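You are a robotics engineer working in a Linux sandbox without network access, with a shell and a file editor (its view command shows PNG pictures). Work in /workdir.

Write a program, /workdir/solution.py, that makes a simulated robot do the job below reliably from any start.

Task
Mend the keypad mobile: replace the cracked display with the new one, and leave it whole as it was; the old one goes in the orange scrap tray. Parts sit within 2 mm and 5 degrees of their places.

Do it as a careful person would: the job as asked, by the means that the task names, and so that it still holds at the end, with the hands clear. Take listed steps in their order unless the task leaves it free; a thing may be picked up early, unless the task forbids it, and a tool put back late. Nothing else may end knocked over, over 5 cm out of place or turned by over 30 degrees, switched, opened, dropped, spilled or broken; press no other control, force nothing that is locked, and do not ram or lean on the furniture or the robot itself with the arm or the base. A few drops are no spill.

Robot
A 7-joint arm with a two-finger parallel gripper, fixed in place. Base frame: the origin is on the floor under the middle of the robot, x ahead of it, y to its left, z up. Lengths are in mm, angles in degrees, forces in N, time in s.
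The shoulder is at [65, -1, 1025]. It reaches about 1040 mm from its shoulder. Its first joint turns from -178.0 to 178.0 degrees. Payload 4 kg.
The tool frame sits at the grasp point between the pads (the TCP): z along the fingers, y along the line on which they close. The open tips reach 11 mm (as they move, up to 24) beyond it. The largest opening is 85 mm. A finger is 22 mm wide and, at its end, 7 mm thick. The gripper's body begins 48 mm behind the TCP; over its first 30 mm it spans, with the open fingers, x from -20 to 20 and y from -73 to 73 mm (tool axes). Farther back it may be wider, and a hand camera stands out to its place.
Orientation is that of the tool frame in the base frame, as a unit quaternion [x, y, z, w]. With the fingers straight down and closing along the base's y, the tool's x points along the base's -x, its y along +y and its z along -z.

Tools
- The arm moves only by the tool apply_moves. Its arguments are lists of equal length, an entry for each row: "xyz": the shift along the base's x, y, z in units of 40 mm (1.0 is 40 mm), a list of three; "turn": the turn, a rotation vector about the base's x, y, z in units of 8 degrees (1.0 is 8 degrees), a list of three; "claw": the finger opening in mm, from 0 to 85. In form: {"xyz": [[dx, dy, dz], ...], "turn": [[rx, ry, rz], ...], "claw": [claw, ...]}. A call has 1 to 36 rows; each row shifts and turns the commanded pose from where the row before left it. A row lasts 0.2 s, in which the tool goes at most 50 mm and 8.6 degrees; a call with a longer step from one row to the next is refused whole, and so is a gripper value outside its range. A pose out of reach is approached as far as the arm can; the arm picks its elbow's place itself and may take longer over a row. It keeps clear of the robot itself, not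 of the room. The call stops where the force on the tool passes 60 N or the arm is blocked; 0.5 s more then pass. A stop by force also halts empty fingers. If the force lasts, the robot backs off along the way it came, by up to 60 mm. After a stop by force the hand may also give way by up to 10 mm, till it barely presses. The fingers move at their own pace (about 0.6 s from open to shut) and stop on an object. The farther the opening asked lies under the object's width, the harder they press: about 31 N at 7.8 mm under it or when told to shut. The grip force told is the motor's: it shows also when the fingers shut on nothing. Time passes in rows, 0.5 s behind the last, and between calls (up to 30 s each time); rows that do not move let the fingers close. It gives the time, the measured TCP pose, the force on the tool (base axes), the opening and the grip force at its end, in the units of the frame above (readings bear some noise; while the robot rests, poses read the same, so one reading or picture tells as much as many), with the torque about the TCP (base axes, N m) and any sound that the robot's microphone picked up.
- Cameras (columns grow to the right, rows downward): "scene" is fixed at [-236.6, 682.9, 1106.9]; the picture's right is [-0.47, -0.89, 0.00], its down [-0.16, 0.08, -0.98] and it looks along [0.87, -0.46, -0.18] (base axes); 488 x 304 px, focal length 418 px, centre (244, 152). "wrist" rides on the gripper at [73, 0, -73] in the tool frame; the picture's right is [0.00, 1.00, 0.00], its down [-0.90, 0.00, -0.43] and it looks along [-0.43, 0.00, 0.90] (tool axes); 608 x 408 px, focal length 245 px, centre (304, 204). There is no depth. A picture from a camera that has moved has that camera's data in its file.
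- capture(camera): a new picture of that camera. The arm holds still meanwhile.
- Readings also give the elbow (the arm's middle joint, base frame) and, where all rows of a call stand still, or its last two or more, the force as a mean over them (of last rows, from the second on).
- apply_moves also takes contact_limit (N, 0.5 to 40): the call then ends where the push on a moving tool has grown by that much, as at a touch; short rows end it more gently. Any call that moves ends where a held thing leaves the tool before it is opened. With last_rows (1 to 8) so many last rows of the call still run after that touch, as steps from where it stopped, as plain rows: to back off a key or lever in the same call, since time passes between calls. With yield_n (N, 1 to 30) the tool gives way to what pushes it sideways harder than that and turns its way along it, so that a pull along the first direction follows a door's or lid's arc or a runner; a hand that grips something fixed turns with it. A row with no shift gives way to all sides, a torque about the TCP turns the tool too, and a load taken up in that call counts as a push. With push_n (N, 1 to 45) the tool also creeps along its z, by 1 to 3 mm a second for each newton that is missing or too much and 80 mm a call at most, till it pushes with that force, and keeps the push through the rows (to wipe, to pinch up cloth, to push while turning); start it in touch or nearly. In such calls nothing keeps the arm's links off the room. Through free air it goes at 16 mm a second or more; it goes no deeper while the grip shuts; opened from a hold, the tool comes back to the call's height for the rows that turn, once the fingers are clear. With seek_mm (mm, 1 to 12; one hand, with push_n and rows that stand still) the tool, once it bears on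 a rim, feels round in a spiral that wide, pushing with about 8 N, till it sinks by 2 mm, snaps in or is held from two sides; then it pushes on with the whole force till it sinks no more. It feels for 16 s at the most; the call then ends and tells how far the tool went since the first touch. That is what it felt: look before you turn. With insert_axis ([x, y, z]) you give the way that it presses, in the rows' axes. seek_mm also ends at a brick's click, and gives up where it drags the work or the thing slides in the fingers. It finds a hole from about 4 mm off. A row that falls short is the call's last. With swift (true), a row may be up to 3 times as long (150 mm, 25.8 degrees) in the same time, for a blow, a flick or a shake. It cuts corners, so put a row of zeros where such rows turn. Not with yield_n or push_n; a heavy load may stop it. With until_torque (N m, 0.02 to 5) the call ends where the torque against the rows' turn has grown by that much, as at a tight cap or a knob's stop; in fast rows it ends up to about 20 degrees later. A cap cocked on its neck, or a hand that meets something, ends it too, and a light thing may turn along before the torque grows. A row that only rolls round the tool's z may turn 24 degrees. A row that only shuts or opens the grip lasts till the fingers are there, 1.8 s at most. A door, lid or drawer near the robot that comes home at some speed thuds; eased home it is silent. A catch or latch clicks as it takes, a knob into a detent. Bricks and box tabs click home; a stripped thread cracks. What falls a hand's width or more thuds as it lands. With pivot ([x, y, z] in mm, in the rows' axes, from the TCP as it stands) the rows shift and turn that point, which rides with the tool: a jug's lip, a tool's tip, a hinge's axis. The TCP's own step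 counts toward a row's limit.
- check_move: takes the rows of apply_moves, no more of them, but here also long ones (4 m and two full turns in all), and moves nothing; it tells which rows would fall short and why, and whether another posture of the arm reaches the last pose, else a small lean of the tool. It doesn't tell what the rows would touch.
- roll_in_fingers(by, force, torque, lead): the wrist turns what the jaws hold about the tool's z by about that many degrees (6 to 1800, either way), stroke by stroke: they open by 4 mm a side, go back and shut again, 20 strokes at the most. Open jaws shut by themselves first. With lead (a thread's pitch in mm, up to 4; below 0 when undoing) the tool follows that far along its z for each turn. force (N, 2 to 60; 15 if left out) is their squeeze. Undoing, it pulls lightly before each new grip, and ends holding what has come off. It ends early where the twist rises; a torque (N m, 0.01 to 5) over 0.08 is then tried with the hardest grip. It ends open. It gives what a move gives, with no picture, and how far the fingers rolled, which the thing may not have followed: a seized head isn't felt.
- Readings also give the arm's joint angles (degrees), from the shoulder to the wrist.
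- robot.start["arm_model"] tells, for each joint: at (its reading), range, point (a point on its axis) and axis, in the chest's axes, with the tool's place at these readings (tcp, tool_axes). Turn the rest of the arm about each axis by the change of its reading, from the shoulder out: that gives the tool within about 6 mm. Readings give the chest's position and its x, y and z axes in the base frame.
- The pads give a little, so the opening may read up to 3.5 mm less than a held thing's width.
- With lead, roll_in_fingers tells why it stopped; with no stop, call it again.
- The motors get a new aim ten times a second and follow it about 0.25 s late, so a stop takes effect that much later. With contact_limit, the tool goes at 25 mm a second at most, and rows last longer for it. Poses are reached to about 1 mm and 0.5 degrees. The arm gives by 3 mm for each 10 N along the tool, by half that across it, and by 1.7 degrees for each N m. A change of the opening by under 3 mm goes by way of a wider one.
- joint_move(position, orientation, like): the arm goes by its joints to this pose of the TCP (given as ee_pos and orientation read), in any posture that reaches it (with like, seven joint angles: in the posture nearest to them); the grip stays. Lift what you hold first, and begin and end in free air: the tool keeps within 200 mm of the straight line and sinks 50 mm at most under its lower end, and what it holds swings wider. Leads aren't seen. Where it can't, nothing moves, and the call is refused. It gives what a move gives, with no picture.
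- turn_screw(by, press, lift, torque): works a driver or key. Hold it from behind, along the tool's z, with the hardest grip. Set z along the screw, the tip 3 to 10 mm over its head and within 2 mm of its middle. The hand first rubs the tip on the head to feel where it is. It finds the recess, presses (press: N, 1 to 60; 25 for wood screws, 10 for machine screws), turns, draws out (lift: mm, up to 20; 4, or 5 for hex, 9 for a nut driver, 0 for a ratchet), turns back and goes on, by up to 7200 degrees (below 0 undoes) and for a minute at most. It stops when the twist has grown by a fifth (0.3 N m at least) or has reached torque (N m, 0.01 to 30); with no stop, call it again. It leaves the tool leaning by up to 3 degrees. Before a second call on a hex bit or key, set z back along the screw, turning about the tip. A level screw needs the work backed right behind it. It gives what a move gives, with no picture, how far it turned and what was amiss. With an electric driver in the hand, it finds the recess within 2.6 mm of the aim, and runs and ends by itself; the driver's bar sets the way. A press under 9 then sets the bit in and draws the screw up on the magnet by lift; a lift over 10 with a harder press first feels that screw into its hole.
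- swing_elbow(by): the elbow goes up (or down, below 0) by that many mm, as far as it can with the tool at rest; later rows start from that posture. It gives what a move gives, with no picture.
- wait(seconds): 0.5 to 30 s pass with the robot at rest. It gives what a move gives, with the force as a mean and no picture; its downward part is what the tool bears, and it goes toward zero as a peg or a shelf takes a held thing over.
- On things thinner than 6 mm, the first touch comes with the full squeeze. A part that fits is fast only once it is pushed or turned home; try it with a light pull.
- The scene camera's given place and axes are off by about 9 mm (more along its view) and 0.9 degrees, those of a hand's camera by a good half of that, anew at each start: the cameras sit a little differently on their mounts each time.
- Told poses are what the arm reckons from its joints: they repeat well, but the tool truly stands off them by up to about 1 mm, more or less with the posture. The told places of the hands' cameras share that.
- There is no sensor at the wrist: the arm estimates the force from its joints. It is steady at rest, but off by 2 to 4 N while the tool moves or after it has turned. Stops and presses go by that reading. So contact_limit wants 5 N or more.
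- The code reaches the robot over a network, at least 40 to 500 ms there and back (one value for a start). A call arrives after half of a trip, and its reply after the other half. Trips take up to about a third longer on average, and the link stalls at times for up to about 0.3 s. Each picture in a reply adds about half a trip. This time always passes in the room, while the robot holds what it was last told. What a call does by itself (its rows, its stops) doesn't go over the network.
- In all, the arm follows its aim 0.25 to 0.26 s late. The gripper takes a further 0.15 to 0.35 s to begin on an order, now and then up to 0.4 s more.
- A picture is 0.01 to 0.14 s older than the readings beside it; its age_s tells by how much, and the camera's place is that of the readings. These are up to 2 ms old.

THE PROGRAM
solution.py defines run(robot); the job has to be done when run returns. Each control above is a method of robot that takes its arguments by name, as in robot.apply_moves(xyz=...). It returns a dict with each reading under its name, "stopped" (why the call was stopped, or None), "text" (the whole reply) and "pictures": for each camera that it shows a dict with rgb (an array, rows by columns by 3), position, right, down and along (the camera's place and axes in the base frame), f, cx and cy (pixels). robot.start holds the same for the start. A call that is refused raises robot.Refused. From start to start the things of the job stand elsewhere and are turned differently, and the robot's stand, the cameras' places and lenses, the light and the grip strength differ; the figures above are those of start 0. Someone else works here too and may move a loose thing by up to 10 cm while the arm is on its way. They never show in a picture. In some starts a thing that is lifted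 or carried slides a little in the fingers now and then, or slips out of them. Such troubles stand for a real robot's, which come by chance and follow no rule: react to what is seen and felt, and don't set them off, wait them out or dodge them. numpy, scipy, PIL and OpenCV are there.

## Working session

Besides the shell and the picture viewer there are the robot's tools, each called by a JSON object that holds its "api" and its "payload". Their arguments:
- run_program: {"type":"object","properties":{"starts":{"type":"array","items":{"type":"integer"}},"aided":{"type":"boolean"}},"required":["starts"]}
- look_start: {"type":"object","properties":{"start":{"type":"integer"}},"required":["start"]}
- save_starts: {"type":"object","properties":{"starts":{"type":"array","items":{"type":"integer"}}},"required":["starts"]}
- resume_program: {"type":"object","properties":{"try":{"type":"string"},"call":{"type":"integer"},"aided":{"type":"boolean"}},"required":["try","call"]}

Start 0 reads:
clock: 0.0
ee_pos: [155.4, 412.4, 1040.0]
orientation: [0.0, 1.0, 0.0, 0.0]
wrist_force: [0.0, 0.0, 0.0]
wrist_torque: [0.0, 0.0, 0.0]
width: 85.1
finger_force: 0.0
joint angles: [77.3, 16.4, 0.7, 88.1, -0.2, 75.5, 103.4]
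elbow: [91.0, 115.1, 1428.0]
chest position: [-0.0, -0.2, 1024.9]
chest axes: [[1.0, 0.0, 0.0], [0.0, 1.0, 0.0], [0.0, 0.0, 1.0]]
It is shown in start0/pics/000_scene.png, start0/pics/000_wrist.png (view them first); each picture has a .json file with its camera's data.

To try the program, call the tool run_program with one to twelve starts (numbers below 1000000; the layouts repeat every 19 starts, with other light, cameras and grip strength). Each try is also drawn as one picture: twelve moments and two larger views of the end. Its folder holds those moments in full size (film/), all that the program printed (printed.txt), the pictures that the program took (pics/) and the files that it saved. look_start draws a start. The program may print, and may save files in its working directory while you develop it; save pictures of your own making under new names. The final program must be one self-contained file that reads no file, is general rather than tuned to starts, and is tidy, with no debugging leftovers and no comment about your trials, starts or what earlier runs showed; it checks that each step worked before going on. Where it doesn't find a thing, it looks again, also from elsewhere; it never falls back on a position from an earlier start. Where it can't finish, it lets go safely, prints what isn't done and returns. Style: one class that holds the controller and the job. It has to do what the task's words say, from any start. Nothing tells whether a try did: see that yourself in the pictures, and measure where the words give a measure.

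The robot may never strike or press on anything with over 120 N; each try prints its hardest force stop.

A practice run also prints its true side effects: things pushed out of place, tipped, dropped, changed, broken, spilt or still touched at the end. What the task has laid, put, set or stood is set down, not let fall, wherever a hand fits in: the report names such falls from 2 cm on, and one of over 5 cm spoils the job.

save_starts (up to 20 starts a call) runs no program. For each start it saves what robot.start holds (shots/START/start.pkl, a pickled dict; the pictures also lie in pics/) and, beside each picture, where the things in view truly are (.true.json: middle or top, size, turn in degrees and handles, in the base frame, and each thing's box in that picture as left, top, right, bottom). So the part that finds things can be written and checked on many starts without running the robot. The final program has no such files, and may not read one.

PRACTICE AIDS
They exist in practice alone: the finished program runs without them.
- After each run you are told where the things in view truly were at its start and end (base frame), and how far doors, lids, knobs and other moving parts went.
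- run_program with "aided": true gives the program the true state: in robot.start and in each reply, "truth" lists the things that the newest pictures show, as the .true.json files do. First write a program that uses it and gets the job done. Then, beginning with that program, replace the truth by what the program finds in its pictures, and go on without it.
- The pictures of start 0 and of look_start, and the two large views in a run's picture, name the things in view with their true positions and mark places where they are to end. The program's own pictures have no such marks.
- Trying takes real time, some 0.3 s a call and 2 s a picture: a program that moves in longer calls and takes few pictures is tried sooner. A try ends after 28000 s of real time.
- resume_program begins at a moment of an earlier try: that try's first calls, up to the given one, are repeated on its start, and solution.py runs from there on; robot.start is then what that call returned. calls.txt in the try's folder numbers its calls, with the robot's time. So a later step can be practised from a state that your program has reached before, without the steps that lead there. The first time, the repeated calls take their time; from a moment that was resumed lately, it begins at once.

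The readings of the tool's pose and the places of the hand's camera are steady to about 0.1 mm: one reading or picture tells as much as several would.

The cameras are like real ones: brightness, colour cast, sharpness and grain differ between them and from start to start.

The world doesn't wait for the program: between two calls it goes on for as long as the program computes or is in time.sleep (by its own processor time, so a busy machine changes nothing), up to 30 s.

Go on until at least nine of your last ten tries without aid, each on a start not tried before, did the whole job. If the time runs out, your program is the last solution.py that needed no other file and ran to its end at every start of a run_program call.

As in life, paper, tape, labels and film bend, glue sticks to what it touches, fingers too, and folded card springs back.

```bash
cd /workdir && ls -laR . | head -50 && cat start0/pics/*.json
```

```text
.:
total 16
drwxr-xr-x  4 agent agent 4096 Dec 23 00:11 .
drwxr-xr-x 22 root  root  4096 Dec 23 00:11 ..
drwxr-xr-x  2 agent agent 4096 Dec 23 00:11 pics
drwxr-xr-x  3 agent agent 4096 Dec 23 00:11 start0

./pics:
total 8
drwxr-xr-x 2 agent agent 4096 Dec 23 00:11 .
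drwxr-xr-x 4 agent agent 4096 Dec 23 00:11 ..

./start0:
total 12
drwxr-xr-x 3 agent agent 4096 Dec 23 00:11 .
drwxr-xr-x 4 agent agent 4096 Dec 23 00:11 ..
drwxr-xr-x 2 agent agent 4096 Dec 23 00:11 pics

./start0/pics:
total 624
drwxr-xr-x 2 agent agent   4096 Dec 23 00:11 .
drwxr-xr-x 3 agent agent   4096 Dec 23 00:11 ..
-rw-r--r-- 1 agent agent    197 Jan  1  1970 000_scene.json
-rw-r--r-- 1 agent agent 247477 Jan  1  1970 000_scene.png
-rw-r--r-- 1 agent agent    193 Jan  1  1970 000_wrist.json
-rw-r--r-- 1 agent agent 372627 Jan  1  1970 000_wrist.png
{"position": [-236.6, 682.9, 1106.9], "right": [-0.465, -0.8853, 0.0], "down": [-0.1597, 0.0839, -0.9836], "along": [0.8708, -0.4573, -0.1804], "f": 417.6, "cx": 244.0, "cy": 152.0, "age_s": 0.028}{"position": [82.5, 412.9, 1113.3], "right": [-0.0002, 1.0, 0.0005], "down": [0.9027, -0.0001, 0.4304], "along": [0.4304, 0.0006, -0.9027], "f": 244.9, "cx": 304.0, "cy": 204.0, "age_s": 0.036}
```

View /workdir/start0/pics/000_scene.png

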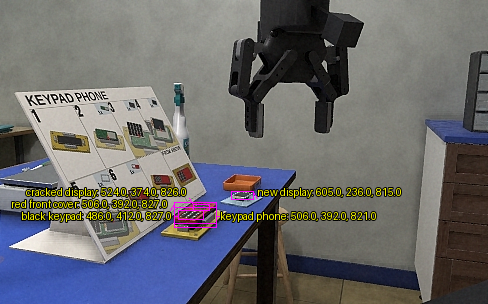

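View /workdir/start0/pics/000_wrist.png

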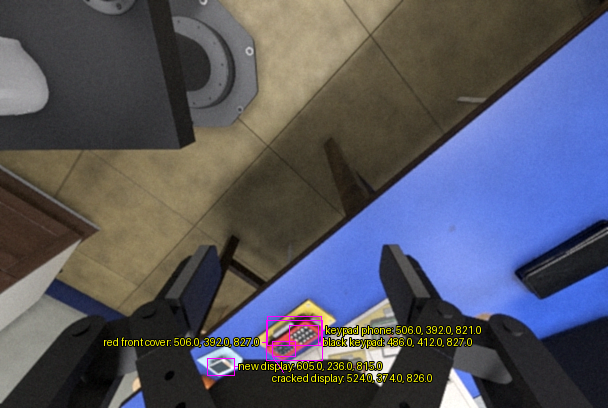

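{"api": "save_starts", "payload": {"starts": [0,1,2,3,4,5,6,7,8,9,10,11,12,13,14,15,16,17,18]}}

```text
shots/0: start.pkl, pics/000_scene.true.json, pics/000_wrist.true.json
shots/1: start.pkl, pics/000_scene.true.json, pics/000_wrist.true.json
shots/2: start.pkl, pics/000_scene.true.json, pics/000_wrist.true.json
shots/3: start.pkl, pics/000_scene.true.json, pics/000_wrist.true.json
shots/4: start.pkl, pics/000_scene.true.json, pics/000_wrist.true.json
shots/5: start.pkl, pics/000_scene.true.json, pics/000_wrist.true.json
shots/6: start.pkl, pics/000_scene.true.json, pics/000_wrist.true.json
shots/7: start.pkl, pics/000_scene.true.json, pics/000_wrist.true.json
shots/8: start.pkl, pics/000_scene.true.json, pics/000_wrist.true.json
shots/9: start.pkl, pics/000_scene.true.json, pics/000_wrist.true.json
shots/10: start.pkl, pics/000_scene.true.json, pics/000_wrist.true.json
shots/11: start.pkl, pics/000_scene.true.json, pics/000_wrist.true.json
shots/12: start.pkl, pics/000_scene.true.json, pics/000_wrist.true.json
shots/13: start.pkl, pics/000_scene.true.json, pics/000_wrist.true.json
shots/14: start.pkl, pics/000_scene.true.json, pics/000_wrist.true.json
shots/15: start.pkl, pics/000_scene.true.json, pics/000_wrist.true.json
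shots/16: start.pkl, pics/000_scene.true.json, pics/000_wrist.true.json
shots/17: start.pkl, pics/000_scene.true.json, pics/000_wrist.true.json
shots/18: start.pkl, pics/000_scene.true.json, pics/000_wrist.true.json
```

{"api": "look_start", "payload": {"start": 1}}

```text
clock: 0.0
ee_pos: [459.1, 5.5, 1070.2]
orientation: [0.001, 1.0, -0.001, -0.001]
wrist_force: [0.0, 0.0, 0.0]
wrist_torque: [0.0, 0.0, 0.0]
width: 85.2
finger_force: 0.1
joint angles: [127.0, -39.9, 83.8, 89.5, 39.7, 94.5, 138.5]
elbow: [228.0, -205.0, 1352.1]
chest position: [-0.1, 0.1, 1024.8]
chest axes: [[1.0, 0.0, 0.0], [0.0, 1.0, 0.0], [0.0, 0.0, 1.0]]
pictures: runs/002_start1/pics/000_scene.png, runs/002_start1/pics/000_wrist.png
```

```bash
cd /workdir && ls shots/0 shots/0/pics; cat shots/0/pics/*.true.json; python3 -c "
import pickle
d=pickle.load(open('shots/0/start.pkl','rb'))
for k,v in d.items():
    if k!='pictures': print(k,':',v)
for c,p in d['pictures'].items():
    print(c,{k:(v if k!='rgb' else v.shape) for k,v in p.items()})
"; nproc; free -g; python3 -V; python3 -c "import cv2,scipy,numpy;print(cv2.__version__,scipy.__version__,numpy.__version__)"; pip list 2>/dev/null
```

```text
shots/0:
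pics
start.pkl

shots/0/pics:
000_scene.json
000_scene.png
000_scene.true.json
000_wrist.json
000_wrist.png
000_wrist.true.json
{"time_s": 0.0, "things": [{"name": "new display", "centre": [605.0, 236.0, 815.0], "size": [44.0, 34.0, 3.0], "yaw": -57.0, "tilt": 0, "foot_top_z": [813.0, 816.0], "box": [231, 191, 253, 199]}, {"name": "keypad phone", "centre": [506.0, 392.0, 821.0], "size": [112.0, 47.0, 9.0], "yaw": -45.0, "tilt": 0, "foot_top_z": [816.0, 825.0], "box": [174, 207, 216, 227]}, {"name": "black keypad", "centre": [486.0, 412.0, 827.0], "size": [46.0, 37.0, 6.0], "yaw": -45.0, "tilt": 0, "foot_top_z": [824.0, 831.0], "box": [178, 210, 203, 219]}, {"name": "red front cover", "centre": [506.0, 392.0, 827.0], "size": [112.0, 47.0, 6.0], "yaw": -45.0, "tilt": 0, "foot_top_z": [824.0, 830.0], "box": [174, 202, 216, 223]}, {"name": "cracked display", "centre": [524.0, 374.0, 826.0], "size": [44.0, 34.0, 3.0], "yaw": -45.0, "tilt": 0, "foot_top_z": [824.0, 827.0], "box": [193, 204, 209, 210]}]}{"time_s": 0.0, "things": [{"name": "new display", "centre": [605.0, 236.0, 815.0], "size": [44.0, 34.0, 3.0], "yaw": -57.0, "tilt": 0, "foot_top_z": [813.0, 816.0], "box": [207, 358, 234, 375]}, {"name": "keypad phone", "centre": [506.0, 392.0, 821.0], "size": [112.0, 47.0, 9.0], "yaw": -45.0, "tilt": 0, "foot_top_z": [816.0, 825.0], "box": [267, 316, 321, 345]}, {"name": "black keypad", "centre": [486.0, 412.0, 827.0], "size": [46.0, 37.0, 6.0], "yaw": -45.0, "tilt": 0, "foot_top_z": [824.0, 831.0], "box": [289, 325, 318, 345]}, {"name": "red front cover", "centre": [506.0, 392.0, 827.0], "size": [112.0, 47.0, 6.0], "yaw": -45.0, "tilt": 0, "foot_top_z": [824.0, 830.0], "box": [266, 320, 322, 360]}, {"name": "cracked display", "centre": [524.0, 374.0, 826.0], "size": [44.0, 34.0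, 3.0], "yaw": -45.0, "tilt": 0, "foot_top_z": [824.0, 827.0], "box": [272, 341, 295, 356]}]}stopped : None
text : clock: 0.0
ee_pos: [155.4, 412.4, 1040.0]
orientation: [0.0, 1.0, 0.0, 0.0]
wrist_force: [0.0, 0.0, 0.0]
wrist_torque: [0.0, 0.0, 0.0]
width: 85.1
finger_force: 0.0
joint angles: [77.3, 16.4, 0.7, 88.1, -0.2, 75.5, 103.4]
elbow: [91.0, 115.1, 1428.0]
chest position: [-0.0, -0.2, 1024.9]
chest axes: [[1.0, 0.0, 0.0], [0.0, 1.0, 0.0], [0.0, 0.0, 1.0]]
clock : 0.0
ee_pos : [155.4, 412.4, 1040.0]
orientation : [0.0, 1.0, 0.0, 0.0]
wrist_force : [0.0, 0.0, 0.0]
wrist_torque : [0.0, 0.0, 0.0]
width : 85.1
finger_force : 0.0
joint angles : [77.3, 16.4, 0.7, 88.1, -0.2, 75.5, 103.4]
elbow : [91.0, 115.1, 1428.0]
chest position : [-0.0, -0.2, 1024.9]
chest axes : [[1.0, 0.0, 0.0], [0.0, 1.0, 0.0], [0.0, 0.0, 1.0]]
arm_model : {'at': [77.33, 16.44, 0.75, 88.07, -0.22, 75.53, 103.44], 'range': [[-175.0, 175.0], [-126.0, 126.0], [-175.0, 175.0], [2.0, 145.0], [-175.0, 175.0], [-117.0, 117.0], [-175.0, 175.0]], 'point': [[60.0, 0.0, -128.4], [65.2, -1.2, 0.0], [84.5, 55.5, 201.8], [91.4, 115.1, 403.5], [132.1, 312.8, 351.3], [155.7, 412.6, 324.7], [155.5, 412.5, 157.3]], 'axis': [[0.0, 0.0, 1.0], [-0.9757, 0.2193, 0.0], [-0.0621, -0.2761, -0.9591], [-0.9728, 0.2315, -0.0037], [-0.225, -0.9416, 0.2506], [-0.9726, 0.2324, 0.0001], [0.0002, 0.0008, 1.0]], 'slides': [False, False, False, False, False, False, False], 'tcp': [155.5, 412.4, 15.2], 'tool_axes': [[-1.0, 0.0, 0.0002], [0.0, 1.0, -0.0008], [-0.0002, -0.0008, -1.0]]}
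scene {'position': array([-236.6,  682.9, 1106.9]), 'right': array([-0.465 , -0.8853,  0.    ]), 'down': array([-0.1597,  0.0839, -0.9836]), 'along': array([ 0.8708, -0.4573, -0.1804]), 'f': 417.6, 'cx': 244.0, 'cy': 152.0, 'age_s': 0.028, 'rgb': (304, 488, 3)}
wrist {'position': array([  82.5,  412.9, 1113.3]), 'right': array([-2.e-04,  1.e+00,  5.e-04]), 'down': array([ 9.027e-01, -1.000e-04,  4.304e-01]), 'along': array([ 4.304e-01,  6.000e-04, -9.027e-01]), 'f': 244.9, 'cx': 304.0, 'cy': 204.0, 'age_s': 0.036, 'rgb': (408, 608, 3)}
2
               total        used        free      shared  buff/cache   available
Mem:               3           0           3           0           0           3
Swap:              0           0           0
Python 3.13.15
4.12.0 1.16.1 2.3.5
```

View /workdir/runs/002_start1/pics/000_scene.png

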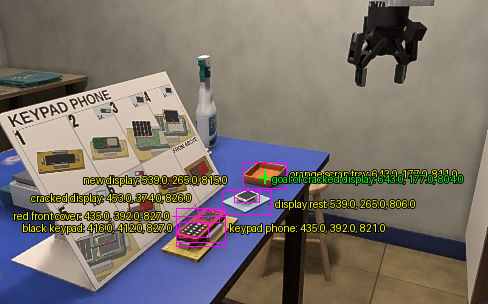

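View /workdir/runs/002_start1/pics/000_wrist.png

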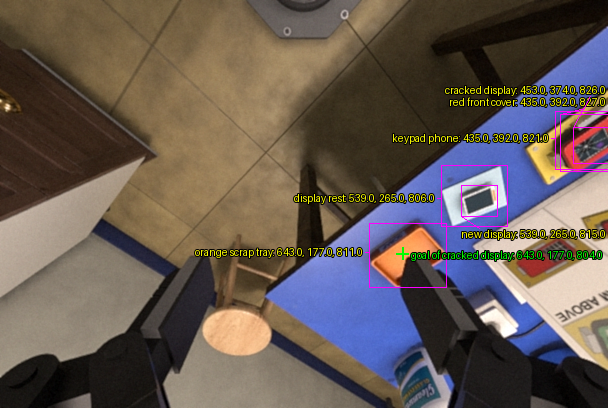

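```bash
cd /workdir && python3 -c "
import pickle,json,numpy as np,cv2
S=[];W=[]
for s in range(19):
    d=pickle.load(open(f'shots/{s}/start.pkl','rb'))
    th={}
    for c in ('scene','wrist'):
        for t in json.load(open(f'shots/{s}/pics/000_{c}.true.json'))['things']: th[t['name']]=t
    print(s,d['ee_pos'],d['orientation'],d['joint angles'],d['chest position'],d['pictures']['scene']['position'],d['pictures']['scene']['f'],d['pictures']['wrist']['f'])
    for n,t in sorted(th.items()): print('    ',n,{k:v for k,v in t.items() if k not in('name','box')})
    S.append(d['pictures']['scene']['rgb']);W.append(d['pictures']['wrist']['rgb'])
import os
os.makedirs('v',exist_ok=True)
S.append(S[0]*0);W.append(W[0]*0)
cv2.imwrite('v/scenes.png',np.vstack([np.hstack(S[i*4:i*4+4]) for i in range(5)])[:,:,::-1])
cv2.imwrite('v/wrists.png',np.vstack([np.hstack(W[i*4:i*4+4]) for i in range(5)])[:,:,::-1])
"
```

```text
0 [155.4, 412.4, 1040.0] [0.0, 1.0, 0.0, 0.0] [77.3, 16.4, 0.7, 88.1, -0.2, 75.5, 103.4] [-0.0, -0.2, 1024.9] [-236.6  682.9 1106.9] 417.6 244.9
     black keypad {'centre': [486.0, 412.0, 827.0], 'size': [46.0, 37.0, 6.0], 'yaw': -45.0, 'tilt': 0, 'foot_top_z': [824.0, 831.0]}
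     cracked display {'centre': [524.0, 374.0, 826.0], 'size': [44.0, 34.0, 3.0], 'yaw': -45.0, 'tilt': 0, 'foot_top_z': [824.0, 827.0]}
     keypad phone {'centre': [506.0, 392.0, 821.0], 'size': [112.0, 47.0, 9.0], 'yaw': -45.0, 'tilt': 0, 'foot_top_z': [816.0, 825.0]}
     new display {'centre': [605.0, 236.0, 815.0], 'size': [44.0, 34.0, 3.0], 'yaw': -57.0, 'tilt': 0, 'foot_top_z': [813.0, 816.0]}
     red front cover {'centre': [506.0, 392.0, 827.0], 'size': [112.0, 47.0, 6.0], 'yaw': -45.0, 'tilt': 0, 'foot_top_z': [824.0, 830.0]}
1 [459.1, 5.5, 1070.2] [0.001, 1.0, -0.001, -0.001] [127.0, -39.9, 83.8, 89.5, 39.7, 94.5, 138.5] [-0.1, 0.1, 1024.8] [-223.2  542.7 1218.2] 417.6 244.9
     black keypad {'centre': [416.0, 412.0, 827.0], 'size': [46.0, 37.0, 6.0], 'yaw': -45.0, 'tilt': 0, 'foot_top_z': [824.0, 831.0]}
     cracked display {'centre': [453.0, 374.0, 826.0], 'size': [44.0, 34.0, 3.0], 'yaw': -45.0, 'tilt': 0, 'foot_top_z': [824.0, 827.0]}
     display rest {'centre': [539.0, 265.0, 806.0], 'size': [84.0, 70.0, 13.0], 'yaw': -62.0, 'tilt': 0, 'foot_top_z': [800.0, 813.0]}
     keypad phone {'centre': [435.0, 392.0, 821.0], 'size': [112.0, 47.0, 9.0], 'yaw': -45.0, 'tilt': 0, 'foot_top_z': [816.0, 825.0]}
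     new display {'centre': [539.0, 265.0, 815.0], 'size': [44.0, 34.0, 3.0], 'yaw': -62.0, 'tilt': 0, 'foot_top_z': [813.0, 816.0]}
     orange scrap tray {'centre': [643.0, 177.0, 811.0], 'size': [100.0, 80.0, 22.0], 'yaw': -45.0, 'tilt': 0, 'foot_top_z': [800.0, 822.0]}
     red front cover {'centre': [435.0, 392.0, 827.0], 'size': [112.0, 47.0, 6.0], 'yaw': -45.0, 'tilt': 0, 'foot_top_z': [824.0, 830.0]}
     scrap {'top': [643.0, 177.0, 804.0], 'size': [94.0, 74.0], 'yaw': -45.0}
2 [372.9, 46.7, 1133.3] [0.0, 1.0, -0.001, 0.0] [-59.8, 25.2, -101.0, 88.7, 24.9, 95.9, 140.5] [-0.0, -0.1, 1024.9] [-169.2  764.  1211.5] 417.6 244.9
     black keypad {'centre': [522.0, 518.0, 827.0], 'size': [46.0, 37.0, 6.0], 'yaw': -45.0, 'tilt': 0, 'foot_top_z': [824.0, 831.0]}
     cracked display {'centre': [559.0, 480.0, 826.0], 'size': [44.0, 34.0, 3.0], 'yaw': -45.0, 'tilt': 0, 'foot_top_z': [824.0, 827.0]}
     keypad phone {'centre': [541.0, 499.0, 821.0], 'size': [112.0, 47.0, 9.0], 'yaw': -45.0, 'tilt': 0, 'foot_top_z': [816.0, 825.0]}
     new display {'centre': [663.0, 361.0, 815.0], 'size': [44.0, 34.0, 3.0], 'yaw': -40.0, 'tilt': 0, 'foot_top_z': [813.0, 816.0]}
     red front cover {'centre': [541.0, 499.0, 827.0], 'size': [112.0, 47.0, 6.0], 'yaw': -45.0, 'tilt': 0, 'foot_top_z': [824.0, 830.0]}
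     scrap {'top': [750.0, 283.0, 804.0], 'size': [94.0, 74.0], 'yaw': -45.0}
3 [424.7, 177.1, 1088.9] [0.0, 1.0, 0.0, 0.001] [-4.2, 16.9, -41.2, 82.9, 11.2, 84.2, 143.1] [-0.1, 0.0, 1025.0] [ 453.  -388.3 1093.3] 417.6 244.9
     black keypad {'centre': [380.0, 518.0, 827.0], 'size': [46.0, 37.0, 6.0], 'yaw': -45.0, 'tilt': 0, 'foot_top_z': [824.0, 831.0]}
     cracked display {'centre': [418.0, 480.0, 826.0], 'size': [44.0, 34.0, 3.0], 'yaw': -45.0, 'tilt': 0, 'foot_top_z': [824.0, 827.0]}
     display rest {'centre': [511.0, 380.0, 806.0], 'size': [84.0, 70.0, 13.0], 'yaw': -21.0, 'tilt': 0, 'foot_top_z': [800.0, 813.0]}
     keypad phone {'centre': [400.0, 499.0, 821.0], 'size': [112.0, 47.0, 9.0], 'yaw': -45.0, 'tilt': 0, 'foot_top_z': [816.0, 825.0]}
     new display {'centre': [511.0, 380.0, 815.0], 'size': [44.0, 34.0, 3.0], 'yaw': -21.0, 'tilt': 0, 'foot_top_z': [813.0, 816.0]}
     orange scrap tray {'centre': [608.0, 283.0, 811.0], 'size': [100.0, 80.0, 22.0], 'yaw': -45.0, 'tilt': 0, 'foot_top_z': [800.0, 822.0]}
     red front cover {'centre': [400.0, 499.0, 827.0], 'size': [112.0, 47.0, 6.0], 'yaw': -45.0, 'tilt': 0, 'foot_top_z': [824.0, 830.0]}
     scrap {'top': [608.0, 283.0, 804.0], 'size': [94.0, 74.0], 'yaw': -45.0}
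4 [82.5, 451.3, 1066.4] [-0.001, 1.0, 0.0, 0.001] [84.4, 19.7, -3.8, 78.6, 1.4, 81.7, 91.9] [-0.1, 0.0, 1024.7] [ 515.5 -483.7 1089.5] 417.6 244.9
     black keypad {'centre': [345.0, 412.0, 827.0], 'size': [46.0, 37.0, 6.0], 'yaw': -45.0, 'tilt': 0, 'foot_top_z': [824.0, 831.0]}
     cracked display {'centre': [383.0, 374.0, 826.0], 'size': [44.0, 34.0, 3.0], 'yaw': -45.0, 'tilt': 0, 'foot_top_z': [824.0, 827.0]}
     keypad phone {'centre': [364.0, 392.0, 821.0], 'size': [112.0, 47.0, 9.0], 'yaw': -45.0, 'tilt': 0, 'foot_top_z': [816.0, 825.0]}
     keypad phone leaflet {'centre': [476.0, 505.0, 933.0], 'size': [420.0, 193.0, 265.0], 'yaw': -45.0, 'tilt': 0, 'foot_top_z': [800.0, 1065.0]}
     new display {'centre': [466.0, 271.0, 815.0], 'size': [44.0, 34.0, 3.0], 'yaw': -51.0, 'tilt': 0, 'foot_top_z': [813.0, 816.0]}
     red front cover {'centre': [364.0, 392.0, 827.0], 'size': [112.0, 47.0, 6.0], 'yaw': -45.0, 'tilt': 0, 'foot_top_z': [824.0, 830.0]}
     scrap {'top': [573.0, 177.0, 804.0], 'size': [94.0, 74.0], 'yaw': -45.0}
5 [343.5, 153.7, 1134.4] [0.001, 1.0, 0.0, 0.001] [16.3, 1.4, -12.4, 88.9, 0.4, 89.6, 151.3] [-0.0, 0.1, 1025.0] [-262.6  482.9 1165.9] 417.6 244.9
     black keypad {'centre': [416.0, 412.0, 827.0], 'size': [46.0, 37.0, 6.0], 'yaw': -45.0, 'tilt': 0, 'foot_top_z': [824.0, 831.0]}
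     cracked display {'centre': [453.0, 374.0, 826.0], 'size': [44.0, 34.0, 3.0], 'yaw': -45.0, 'tilt': 0, 'foot_top_z': [824.0, 827.0]}
     display rest {'centre': [571.0, 270.0, 806.0], 'size': [84.0, 70.0, 13.0], 'yaw': -48.0, 'tilt': 0, 'foot_top_z': [800.0, 813.0]}
     keypad phone {'centre': [435.0, 392.0, 821.0], 'size': [112.0, 47.0, 9.0], 'yaw': -45.0, 'tilt': 0, 'foot_top_z': [816.0, 825.0]}
     new display {'centre': [571.0, 270.0, 815.0], 'size': [44.0, 34.0, 3.0], 'yaw': -48.0, 'tilt': 0, 'foot_top_z': [813.0, 816.0]}
     orange scrap tray {'centre': [643.0, 177.0, 811.0], 'size': [100.0, 80.0, 22.0], 'yaw': -45.0, 'tilt': 0, 'foot_top_z': [800.0, 822.0]}
     red front cover {'centre': [435.0, 392.0, 827.0], 'size': [112.0, 47.0, 6.0], 'yaw': -45.0, 'tilt': 0, 'foot_top_z': [824.0, 830.0]}
     scrap {'top': [643.0, 177.0, 804.0], 'size': [94.0, 74.0], 'yaw': -45.0}
6 [374.2, 39.8, 1134.7] [0.0, 1.0, 0.0, 0.0] [106.8, -19.8, 75.3, 91.5, 19.2, 93.5, 148.8] [0.0, 0.0, 1024.6] [ 785.9 -473.3 1208.5] 417.6 244.9
     black keypad {'centre': [416.0, 341.0, 827.0], 'size': [46.0, 37.0, 6.0], 'yaw': -45.0, 'tilt': 0, 'foot_top_z': [824.0, 831.0]}
     cracked display {'centre': [453.0, 303.0, 826.0], 'size': [44.0, 34.0, 3.0], 'yaw': -45.0, 'tilt': 0, 'foot_top_z': [824.0, 827.0]}
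     display rest {'centre': [510.0, 180.0, 806.0], 'size': [84.0, 70.0, 13.0], 'yaw': -41.0, 'tilt': 0, 'foot_top_z': [800.0, 813.0]}
     keypad phone {'centre': [435.0, 322.0, 821.0], 'size': [112.0, 47.0, 9.0], 'yaw': -45.0, 'tilt': 0, 'foot_top_z': [816.0, 825.0]}
     new display {'centre': [510.0, 180.0, 815.0], 'size': [44.0, 34.0, 3.0], 'yaw': -41.0, 'tilt': 0, 'foot_top_z': [813.0, 816.0]}
     orange scrap tray {'centre': [643.0, 106.0, 811.0], 'size': [100.0, 80.0, 22.0], 'yaw': -45.0, 'tilt': 0, 'foot_top_z': [800.0, 822.0]}
     red front cover {'centre': [435.0, 322.0, 827.0], 'size': [112.0, 47.0, 6.0], 'yaw': -45.0, 'tilt': 0, 'foot_top_z': [824.0, 830.0]}
     scrap {'top': [643.0, 106.0, 804.0], 'size': [94.0, 74.0], 'yaw': -45.0}
7 [398.6, 228.3, 1075.7] [0.0, 1.0, 0.0, -0.001] [12.4, 15.8, -28.8, 84.6, 7.5, 81.7, 138.6] [-0.1, 0.0, 1024.7] [-286.5  347.8 1129.9] 417.6 244.9
     black keypad {'centre': [451.0, 518.0, 827.0], 'size': [46.0, 37.0, 6.0], 'yaw': -45.0, 'tilt': 0, 'foot_top_z': [824.0, 831.0]}
     cracked display {'centre': [489.0, 480.0, 826.0], 'size': [44.0, 34.0, 3.0], 'yaw': -45.0, 'tilt': 0, 'foot_top_z': [824.0, 827.0]}
     display rest {'centre': [557.0, 363.0, 806.0], 'size': [84.0, 70.0, 13.0], 'yaw': -38.0, 'tilt': 0, 'foot_top_z': [800.0, 813.0]}
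     keypad phone {'centre': [470.0, 499.0, 821.0], 'size': [112.0, 47.0, 9.0], 'yaw': -45.0, 'tilt': 0, 'foot_top_z': [816.0, 825.0]}
     new display {'centre': [557.0, 363.0, 815.0], 'size': [44.0, 34.0, 3.0], 'yaw': -38.0, 'tilt': 0, 'foot_top_z': [813.0, 816.0]}
     orange scrap tray {'centre': [679.0, 283.0, 811.0], 'size': [100.0, 80.0, 22.0], 'yaw': -45.0, 'tilt': 0, 'foot_top_z': [800.0, 822.0]}
     red front cover {'centre': [470.0, 499.0, 827.0], 'size': [112.0, 47.0, 6.0], 'yaw': -45.0, 'tilt': 0, 'foot_top_z': [824.0, 830.0]}
     scrap {'top': [679.0, 283.0, 804.0], 'size': [94.0, 74.0], 'yaw': -45.0}
8 [311.0, 338.6, 1097.0] [0.0, 1.0, 0.0, 0.0] [58.1, 14.8, 6.7, 79.8, -1.7, 85.6, 128.5] [-0.1, 0.1, 1024.7] [ 533.6 -393.  1117.2] 417.6 244.9
     black keypad {'centre': [380.0, 518.0, 827.0], 'size': [46.0, 37.0, 6.0], 'yaw': -45.0, 'tilt': 0, 'foot_top_z': [824.0, 831.0]}
     cracked display {'centre': [418.0, 480.0, 826.0], 'size': [44.0, 34.0, 3.0], 'yaw': -45.0, 'tilt': 0, 'foot_top_z': [824.0, 827.0]}
     display rest {'centre': [485.0, 356.0, 806.0], 'size': [84.0, 70.0, 13.0], 'yaw': -57.0, 'tilt': 0, 'foot_top_z': [800.0, 813.0]}
     keypad phone {'centre': [400.0, 499.0, 821.0], 'size': [112.0, 47.0, 9.0], 'yaw': -45.0, 'tilt': 0, 'foot_top_z': [816.0, 825.0]}
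     keypad phone leaflet {'centre': [507.0, 604.0, 933.0], 'size': [420.0, 193.0, 265.0], 'yaw': -47.0, 'tilt': 0, 'foot_top_z': [800.0, 1065.0]}
     new display {'centre': [485.0, 356.0, 815.0], 'size': [44.0, 34.0, 3.0], 'yaw': -57.0, 'tilt': 0, 'foot_top_z': [813.0, 816.0]}
     orange scrap tray {'centre': [608.0, 283.0, 811.0], 'size': [100.0, 80.0, 22.0], 'yaw': -45.0, 'tilt': 0, 'foot_top_z': [800.0, 822.0]}
     red front cover {'centre': [400.0, 499.0, 827.0], 'size': [112.0, 47.0, 6.0], 'yaw': -45.0, 'tilt': 0, 'foot_top_z': [824.0, 830.0]}
     scrap {'top': [608.0, 283.0, 804.0], 'size': [94.0, 74.0], 'yaw': -45.0}
9 [85.2, 423.8, 1074.9] [0.0, 1.0, 0.001, 0.0] [85.1, 15.7, -1.8, 82.7, 0.5, 81.6, 93.1] [0.0, 0.0, 1024.9] [ 465.5 -456.9 1263.8] 417.6 244.9
     black keypad {'centre': [345.0, 412.0, 827.0], 'size': [46.0, 37.0, 6.0], 'yaw': -45.0, 'tilt': 0, 'foot_top_z': [824.0, 831.0]}
     cracked display {'centre': [383.0, 374.0, 826.0], 'size': [44.0, 34.0, 3.0], 'yaw': -45.0, 'tilt': 0, 'foot_top_z': [824.0, 827.0]}
     keypad phone {'centre': [364.0, 392.0, 821.0], 'size': [112.0, 47.0, 9.0], 'yaw': -45.0, 'tilt': 0, 'foot_top_z': [816.0, 825.0]}
     keypad phone leaflet {'centre': [476.0, 505.0, 933.0], 'size': [420.0, 193.0, 265.0], 'yaw': -45.0, 'tilt': 0, 'foot_top_z': [800.0, 1065.0]}
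     new display {'centre': [449.0, 253.0, 815.0], 'size': [44.0, 34.0, 3.0], 'yaw': -34.0, 'tilt': 0, 'foot_top_z': [813.0, 816.0]}
     red front cover {'centre': [364.0, 392.0, 827.0], 'size': [112.0, 47.0, 6.0], 'yaw': -45.0, 'tilt': 0, 'foot_top_z': [824.0, 830.0]}
     scrap {'top': [573.0, 177.0, 804.0], 'size': [94.0, 74.0], 'yaw': -45.0}
10 [332.3, 346.8, 1060.5] [0.0, 1.0, 0.0, 0.0] [52.0, 18.2, 0.5, 81.8, -0.2, 80.0, 128.5] [-0.1, -0.0, 1024.7] [-261.1  643.8 1155.6] 417.6 244.9
     black keypad {'centre': [416.0, 553.0, 827.0], 'size': [46.0, 37.0, 6.0], 'yaw': -45.0, 'tilt': 0, 'foot_top_z': [824.0, 831.0]}
     cracked display {'centre': [453.0, 515.0, 826.0], 'size': [44.0, 34.0, 3.0], 'yaw': -45.0, 'tilt': 0, 'foot_top_z': [824.0, 827.0]}
     display rest {'centre': [533.0, 409.0, 806.0], 'size': [84.0, 70.0, 13.0], 'yaw': -24.0, 'tilt': 0, 'foot_top_z': [800.0, 813.0]}
     keypad phone {'centre': [435.0, 534.0, 821.0], 'size': [112.0, 47.0, 9.0], 'yaw': -45.0, 'tilt': 0, 'foot_top_z': [816.0, 825.0]}
     keypad phone leaflet {'centre': [547.0, 646.0, 933.0], 'size': [420.0, 193.0, 265.0], 'yaw': -45.0, 'tilt': 0, 'foot_top_z': [800.0, 1065.0]}
     new display {'centre': [533.0, 409.0, 815.0], 'size': [44.0, 34.0, 3.0], 'yaw': -24.0, 'tilt': 0, 'foot_top_z': [813.0, 816.0]}
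     orange scrap tray {'centre': [643.0, 318.0, 811.0], 'size': [100.0, 80.0, 22.0], 'yaw': -45.0, 'tilt': 0, 'foot_top_z': [800.0, 822.0]}
     red front cover {'centre': [435.0, 534.0, 827.0], 'size': [112.0, 47.0, 6.0], 'yaw': -45.0, 'tilt': 0, 'foot_top_z': [824.0, 830.0]}
     scrap {'top': [643.0, 318.0, 804.0], 'size': [94.0, 74.0], 'yaw': -45.0}
11 [127.2, 441.7, 1055.3] [0.0, 1.0, 0.0, 0.0] [78.3, 19.3, -4.2, 81.2, 1.4, 79.5, 97.5] [-0.1, -0.3, 1024.9] [-329.   386.8 1234.3] 417.6 244.9
     black keypad {'centre': [380.0, 518.0, 827.0], 'size': [46.0, 37.0, 6.0], 'yaw': -45.0, 'tilt': 0, 'foot_top_z': [824.0, 831.0]}
     cracked display {'centre': [418.0, 480.0, 826.0], 'size': [44.0, 34.0, 3.0], 'yaw': -45.0, 'tilt': 0, 'foot_top_z': [824.0, 827.0]}
     keypad phone {'centre': [400.0, 499.0, 821.0], 'size': [112.0, 47.0, 9.0], 'yaw': -45.0, 'tilt': 0, 'foot_top_z': [816.0, 825.0]}
     keypad phone leaflet {'centre': [517.0, 598.0, 933.0], 'size': [420.0, 193.0, 265.0], 'yaw': -44.0, 'tilt': 0, 'foot_top_z': [800.0, 1065.0]}
     new display {'centre': [493.0, 364.0, 815.0], 'size': [44.0, 34.0, 3.0], 'yaw': -57.0, 'tilt': 0, 'foot_top_z': [813.0, 816.0]}
     red front cover {'centre': [400.0, 499.0, 827.0], 'size': [112.0, 47.0, 6.0], 'yaw': -45.0, 'tilt': 0, 'foot_top_z': [824.0, 830.0]}
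     scrap {'top': [608.0, 283.0, 804.0], 'size': [94.0, 74.0], 'yaw': -45.0}
12 [180.1, 330.2, 1109.5] [0.002, 1.0, 0.0, 0.0] [69.8, 5.2, 0.1, 89.4, 0.0, 85.5, 110.1] [-0.0, 0.1, 1024.9] [-240.   544.5 1235.6] 417.6 244.9
     black keypad {'centre': [380.0, 376.0, 827.0], 'size': [46.0, 37.0, 6.0], 'yaw': -45.0, 'tilt': 0, 'foot_top_z': [824.0, 831.0]}
     cracked display {'centre': [418.0, 339.0, 826.0], 'size': [44.0, 34.0, 3.0], 'yaw': -45.0, 'tilt': 0, 'foot_top_z': [824.0, 827.0]}
     keypad phone {'centre': [400.0, 357.0, 821.0], 'size': [112.0, 47.0, 9.0], 'yaw': -45.0, 'tilt': 0, 'foot_top_z': [816.0, 825.0]}
     keypad phone leaflet {'centre': [506.0, 469.0, 933.0], 'size': [420.0, 193.0, 265.0], 'yaw': -46.0, 'tilt': 0, 'foot_top_z': [800.0, 1065.0]}
     new display {'centre': [506.0, 226.0, 815.0], 'size': [44.0, 34.0, 3.0], 'yaw': -73.0, 'tilt': 0, 'foot_top_z': [813.0, 816.0]}
     red front cover {'centre': [400.0, 357.0, 827.0], 'size': [112.0, 47.0, 6.0], 'yaw': -45.0, 'tilt': 0, 'foot_top_z': [824.0, 830.0]}
     scrap {'top': [608.0, 141.0, 804.0], 'size': [94.0, 74.0], 'yaw': -45.0}
13 [295.5, 351.9, 1100.4] [0.0, 1.0, 0.001, 0.0] [58.6, 15.0, 3.7, 78.9, -1.0, 86.1, 125.0] [-0.0, -0.1, 1024.8] [ 526.8 -412.8 1130. ] 417.6 244.9
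     black keypad {'centre': [416.0, 482.0, 827.0], 'size': [46.0, 37.0, 6.0], 'yaw': -45.0, 'tilt': 0, 'foot_top_z': [824.0, 831.0]}
     cracked display {'centre': [453.0, 445.0, 826.0], 'size': [44.0, 34.0, 3.0], 'yaw': -45.0, 'tilt': 0, 'foot_top_z': [824.0, 827.0]}
     display rest {'centre': [547.0, 343.0, 806.0], 'size': [84.0, 70.0, 13.0], 'yaw': -68.0, 'tilt': 0, 'foot_top_z': [800.0, 813.0]}
     keypad phone {'centre': [435.0, 463.0, 821.0], 'size': [112.0, 47.0, 9.0], 'yaw': -45.0, 'tilt': 0, 'foot_top_z': [816.0, 825.0]}
     keypad phone leaflet {'centre': [547.0, 575.0, 933.0], 'size': [420.0, 193.0, 265.0], 'yaw': -45.0, 'tilt': 0, 'foot_top_z': [800.0, 1065.0]}
     new display {'centre': [547.0, 343.0, 815.0], 'size': [44.0, 34.0, 3.0], 'yaw': -68.0, 'tilt': 0, 'foot_top_z': [813.0, 816.0]}
     red front cover {'centre': [435.0, 463.0, 827.0], 'size': [112.0, 47.0, 6.0], 'yaw': -45.0, 'tilt': 0, 'foot_top_z': [824.0, 830.0]}
     scrap {'top': [643.0, 247.0, 804.0], 'size': [94.0, 74.0], 'yaw': -45.0}
14 [78.3, 453.1, 1062.4] [0.0, 1.0, 0.001, 0.001] [86.0, 19.8, -2.3, 79.1, 0.9, 80.9, 91.7] [-0.0, 0.1, 1024.9] [ 380.7 -433.4 1233.3] 417.6 244.9
     black keypad {'centre': [380.0, 447.0, 827.0], 'size': [46.0, 37.0, 6.0], 'yaw': -45.0, 'tilt': 0, 'foot_top_z': [824.0, 831.0]}
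     cracked display {'centre': [418.0, 409.0, 826.0], 'size': [44.0, 34.0, 3.0], 'yaw': -45.0, 'tilt': 0, 'foot_top_z': [824.0, 827.0]}
     keypad phone {'centre': [400.0, 428.0, 821.0], 'size': [112.0, 47.0, 9.0], 'yaw': -45.0, 'tilt': 0, 'foot_top_z': [816.0, 825.0]}
     new display {'centre': [512.0, 298.0, 815.0], 'size': [44.0, 34.0, 3.0], 'yaw': -55.0, 'tilt': 0, 'foot_top_z': [813.0, 816.0]}
     red front cover {'centre': [400.0, 428.0, 827.0], 'size': [112.0, 47.0, 6.0], 'yaw': -45.0, 'tilt': 0, 'foot_top_z': [824.0, 830.0]}
     scrap {'top': [608.0, 212.0, 804.0], 'size': [94.0, 74.0], 'yaw': -45.0}
15 [427.2, 98.3, 1068.9] [0.0, 1.0, 0.0, 0.001] [-34.4, 22.3, -70.2, 89.9, 21.1, 82.6, 142.9] [-0.1, -0.1, 1024.8] [-235.6  494.3 1204.5] 417.6 244.9
     black keypad {'centre': [451.0, 447.0, 827.0], 'size': [46.0, 37.0, 6.0], 'yaw': -45.0, 'tilt': 0, 'foot_top_z': [824.0, 831.0]}
     cracked display {'centre': [489.0, 409.0, 826.0], 'size': [44.0, 34.0, 3.0], 'yaw': -45.0, 'tilt': 0, 'foot_top_z': [824.0, 827.0]}
     display rest {'centre': [544.0, 298.0, 806.0], 'size': [84.0, 70.0, 13.0], 'yaw': -45.0, 'tilt': 0, 'foot_top_z': [800.0, 813.0]}
     keypad phone {'centre': [470.0, 428.0, 821.0], 'size': [112.0, 47.0, 9.0], 'yaw': -45.0, 'tilt': 0, 'foot_top_z': [816.0, 825.0]}
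     new display {'centre': [544.0, 298.0, 815.0], 'size': [44.0, 34.0, 3.0], 'yaw': -45.0, 'tilt': 0, 'foot_top_z': [813.0, 816.0]}
     orange scrap tray {'centre': [679.0, 212.0, 811.0], 'size': [100.0, 80.0, 22.0], 'yaw': -45.0, 'tilt': 0, 'foot_top_z': [800.0, 822.0]}
     red front cover {'centre': [470.0, 428.0, 827.0], 'size': [112.0, 47.0, 6.0], 'yaw': -45.0, 'tilt': 0, 'foot_top_z': [824.0, 830.0]}
     scrap {'top': [679.0, 212.0, 804.0], 'size': [94.0, 74.0], 'yaw': -45.0}
16 [411.3, 205.8, 1120.4] [0.0, 1.0, 0.0, 0.0] [17.7, 13.6, -16.7, 77.8, 3.8, 89.1, 146.0] [0.0, -0.0, 1024.8] [-342.3  735.5 1082.5] 417.6 244.9
     black keypad {'centre': [310.0, 518.0, 827.0], 'size': [46.0, 37.0, 6.0], 'yaw': -45.0, 'tilt': 0, 'foot_top_z': [824.0, 831.0]}
     cracked display {'centre': [347.0, 480.0, 826.0], 'size': [44.0, 34.0, 3.0], 'yaw': -45.0, 'tilt': 0, 'foot_top_z': [824.0, 827.0]}
     display rest {'centre': [412.0, 378.0, 806.0], 'size': [84.0, 70.0, 13.0], 'yaw': -72.0, 'tilt': 0, 'foot_top_z': [800.0, 813.0]}
     glass cleaner trigger {'centre': [801.0, 369.0, 1025.0], 'handles': [[795.0, 372.0, 1020.0]], 'moves': 'turns', 'axis': [-0.42, -0.91, 0.0], 'pivot': [805.0, 367.0, 1048.0], 'now': -0.0, 'shut_open': [0.0, 20.0]}
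     keypad phone {'centre': [329.0, 499.0, 821.0], 'size': [112.0, 47.0, 9.0], 'yaw': -45.0, 'tilt': 0, 'foot_top_z': [816.0, 825.0]}
     new display {'centre': [412.0, 378.0, 815.0], 'size': [44.0, 34.0, 3.0], 'yaw': -72.0, 'tilt': 0, 'foot_top_z': [813.0, 816.0]}
     orange scrap tray {'centre': [537.0, 283.0, 811.0], 'size': [100.0, 80.0, 22.0], 'yaw': -45.0, 'tilt': 0, 'foot_top_z': [800.0, 822.0]}
     red front cover {'centre': [329.0, 499.0, 827.0], 'size': [112.0, 47.0, 6.0], 'yaw': -45.0, 'tilt': 0, 'foot_top_z': [824.0, 830.0]}
     scrap {'top': [537.0, 283.0, 804.0], 'size': [94.0, 74.0], 'yaw': -45.0}
17 [142.5, 437.2, 1051.6] [0.001, 1.0, 0.0, 0.0] [78.0, 19.0, -1.6, 82.3, 0.5, 78.7, 100.3] [-0.0, -0.1, 1024.8] [ 683.8 -426.6 1242.1] 417.6 244.9
     black keypad {'centre': [522.0, 447.0, 827.0], 'size': [46.0, 37.0, 6.0], 'yaw': -45.0, 'tilt': 0, 'foot_top_z': [824.0, 831.0]}
     cracked display {'centre': [559.0, 409.0, 826.0], 'size': [44.0, 34.0, 3.0], 'yaw': -45.0, 'tilt': 0, 'foot_top_z': [824.0, 827.0]}
     keypad phone {'centre': [541.0, 428.0, 821.0], 'size': [112.0, 47.0, 9.0], 'yaw': -45.0, 'tilt': 0, 'foot_top_z': [816.0, 825.0]}
     new display {'centre': [637.0, 261.0, 815.0], 'size': [44.0, 34.0, 3.0], 'yaw': -43.0, 'tilt': 0, 'foot_top_z': [813.0, 816.0]}
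     red front cover {'centre': [541.0, 428.0, 827.0], 'size': [112.0, 47.0, 6.0], 'yaw': -45.0, 'tilt': 0, 'foot_top_z': [824.0, 830.0]}
     scrap {'top': [750.0, 212.0, 804.0], 'size': [94.0, 74.0], 'yaw': -45.0}
18 [32.7, 458.9, 1059.5] [0.001, 1.0, 0.001, -0.001] [94.2, 20.6, 1.6, 78.4, -0.6, 80.9, 87.2] [-0.2, -0.0, 1024.8] [-395.6  597.7 1101.8] 417.6 244.9
     black keypad {'centre': [416.0, 553.0, 827.0], 'size': [46.0, 37.0, 6.0], 'yaw': -45.0, 'tilt': 0, 'foot_top_z': [824.0, 831.0]}
     cracked display {'centre': [453.0, 515.0, 826.0], 'size': [44.0, 34.0, 3.0], 'yaw': -45.0, 'tilt': 0, 'foot_top_z': [824.0, 827.0]}
     keypad phone {'centre': [435.0, 534.0, 821.0], 'size': [112.0, 47.0, 9.0], 'yaw': -45.0, 'tilt': 0, 'foot_top_z': [816.0, 825.0]}
     new display {'centre': [540.0, 389.0, 815.0], 'size': [44.0, 34.0, 3.0], 'yaw': -28.0, 'tilt': 0, 'foot_top_z': [813.0, 816.0]}
     red front cover {'centre': [435.0, 534.0, 827.0], 'size': [112.0, 47.0, 6.0], 'yaw': -45.0, 'tilt': 0, 'foot_top_z': [824.0, 830.0]}
```

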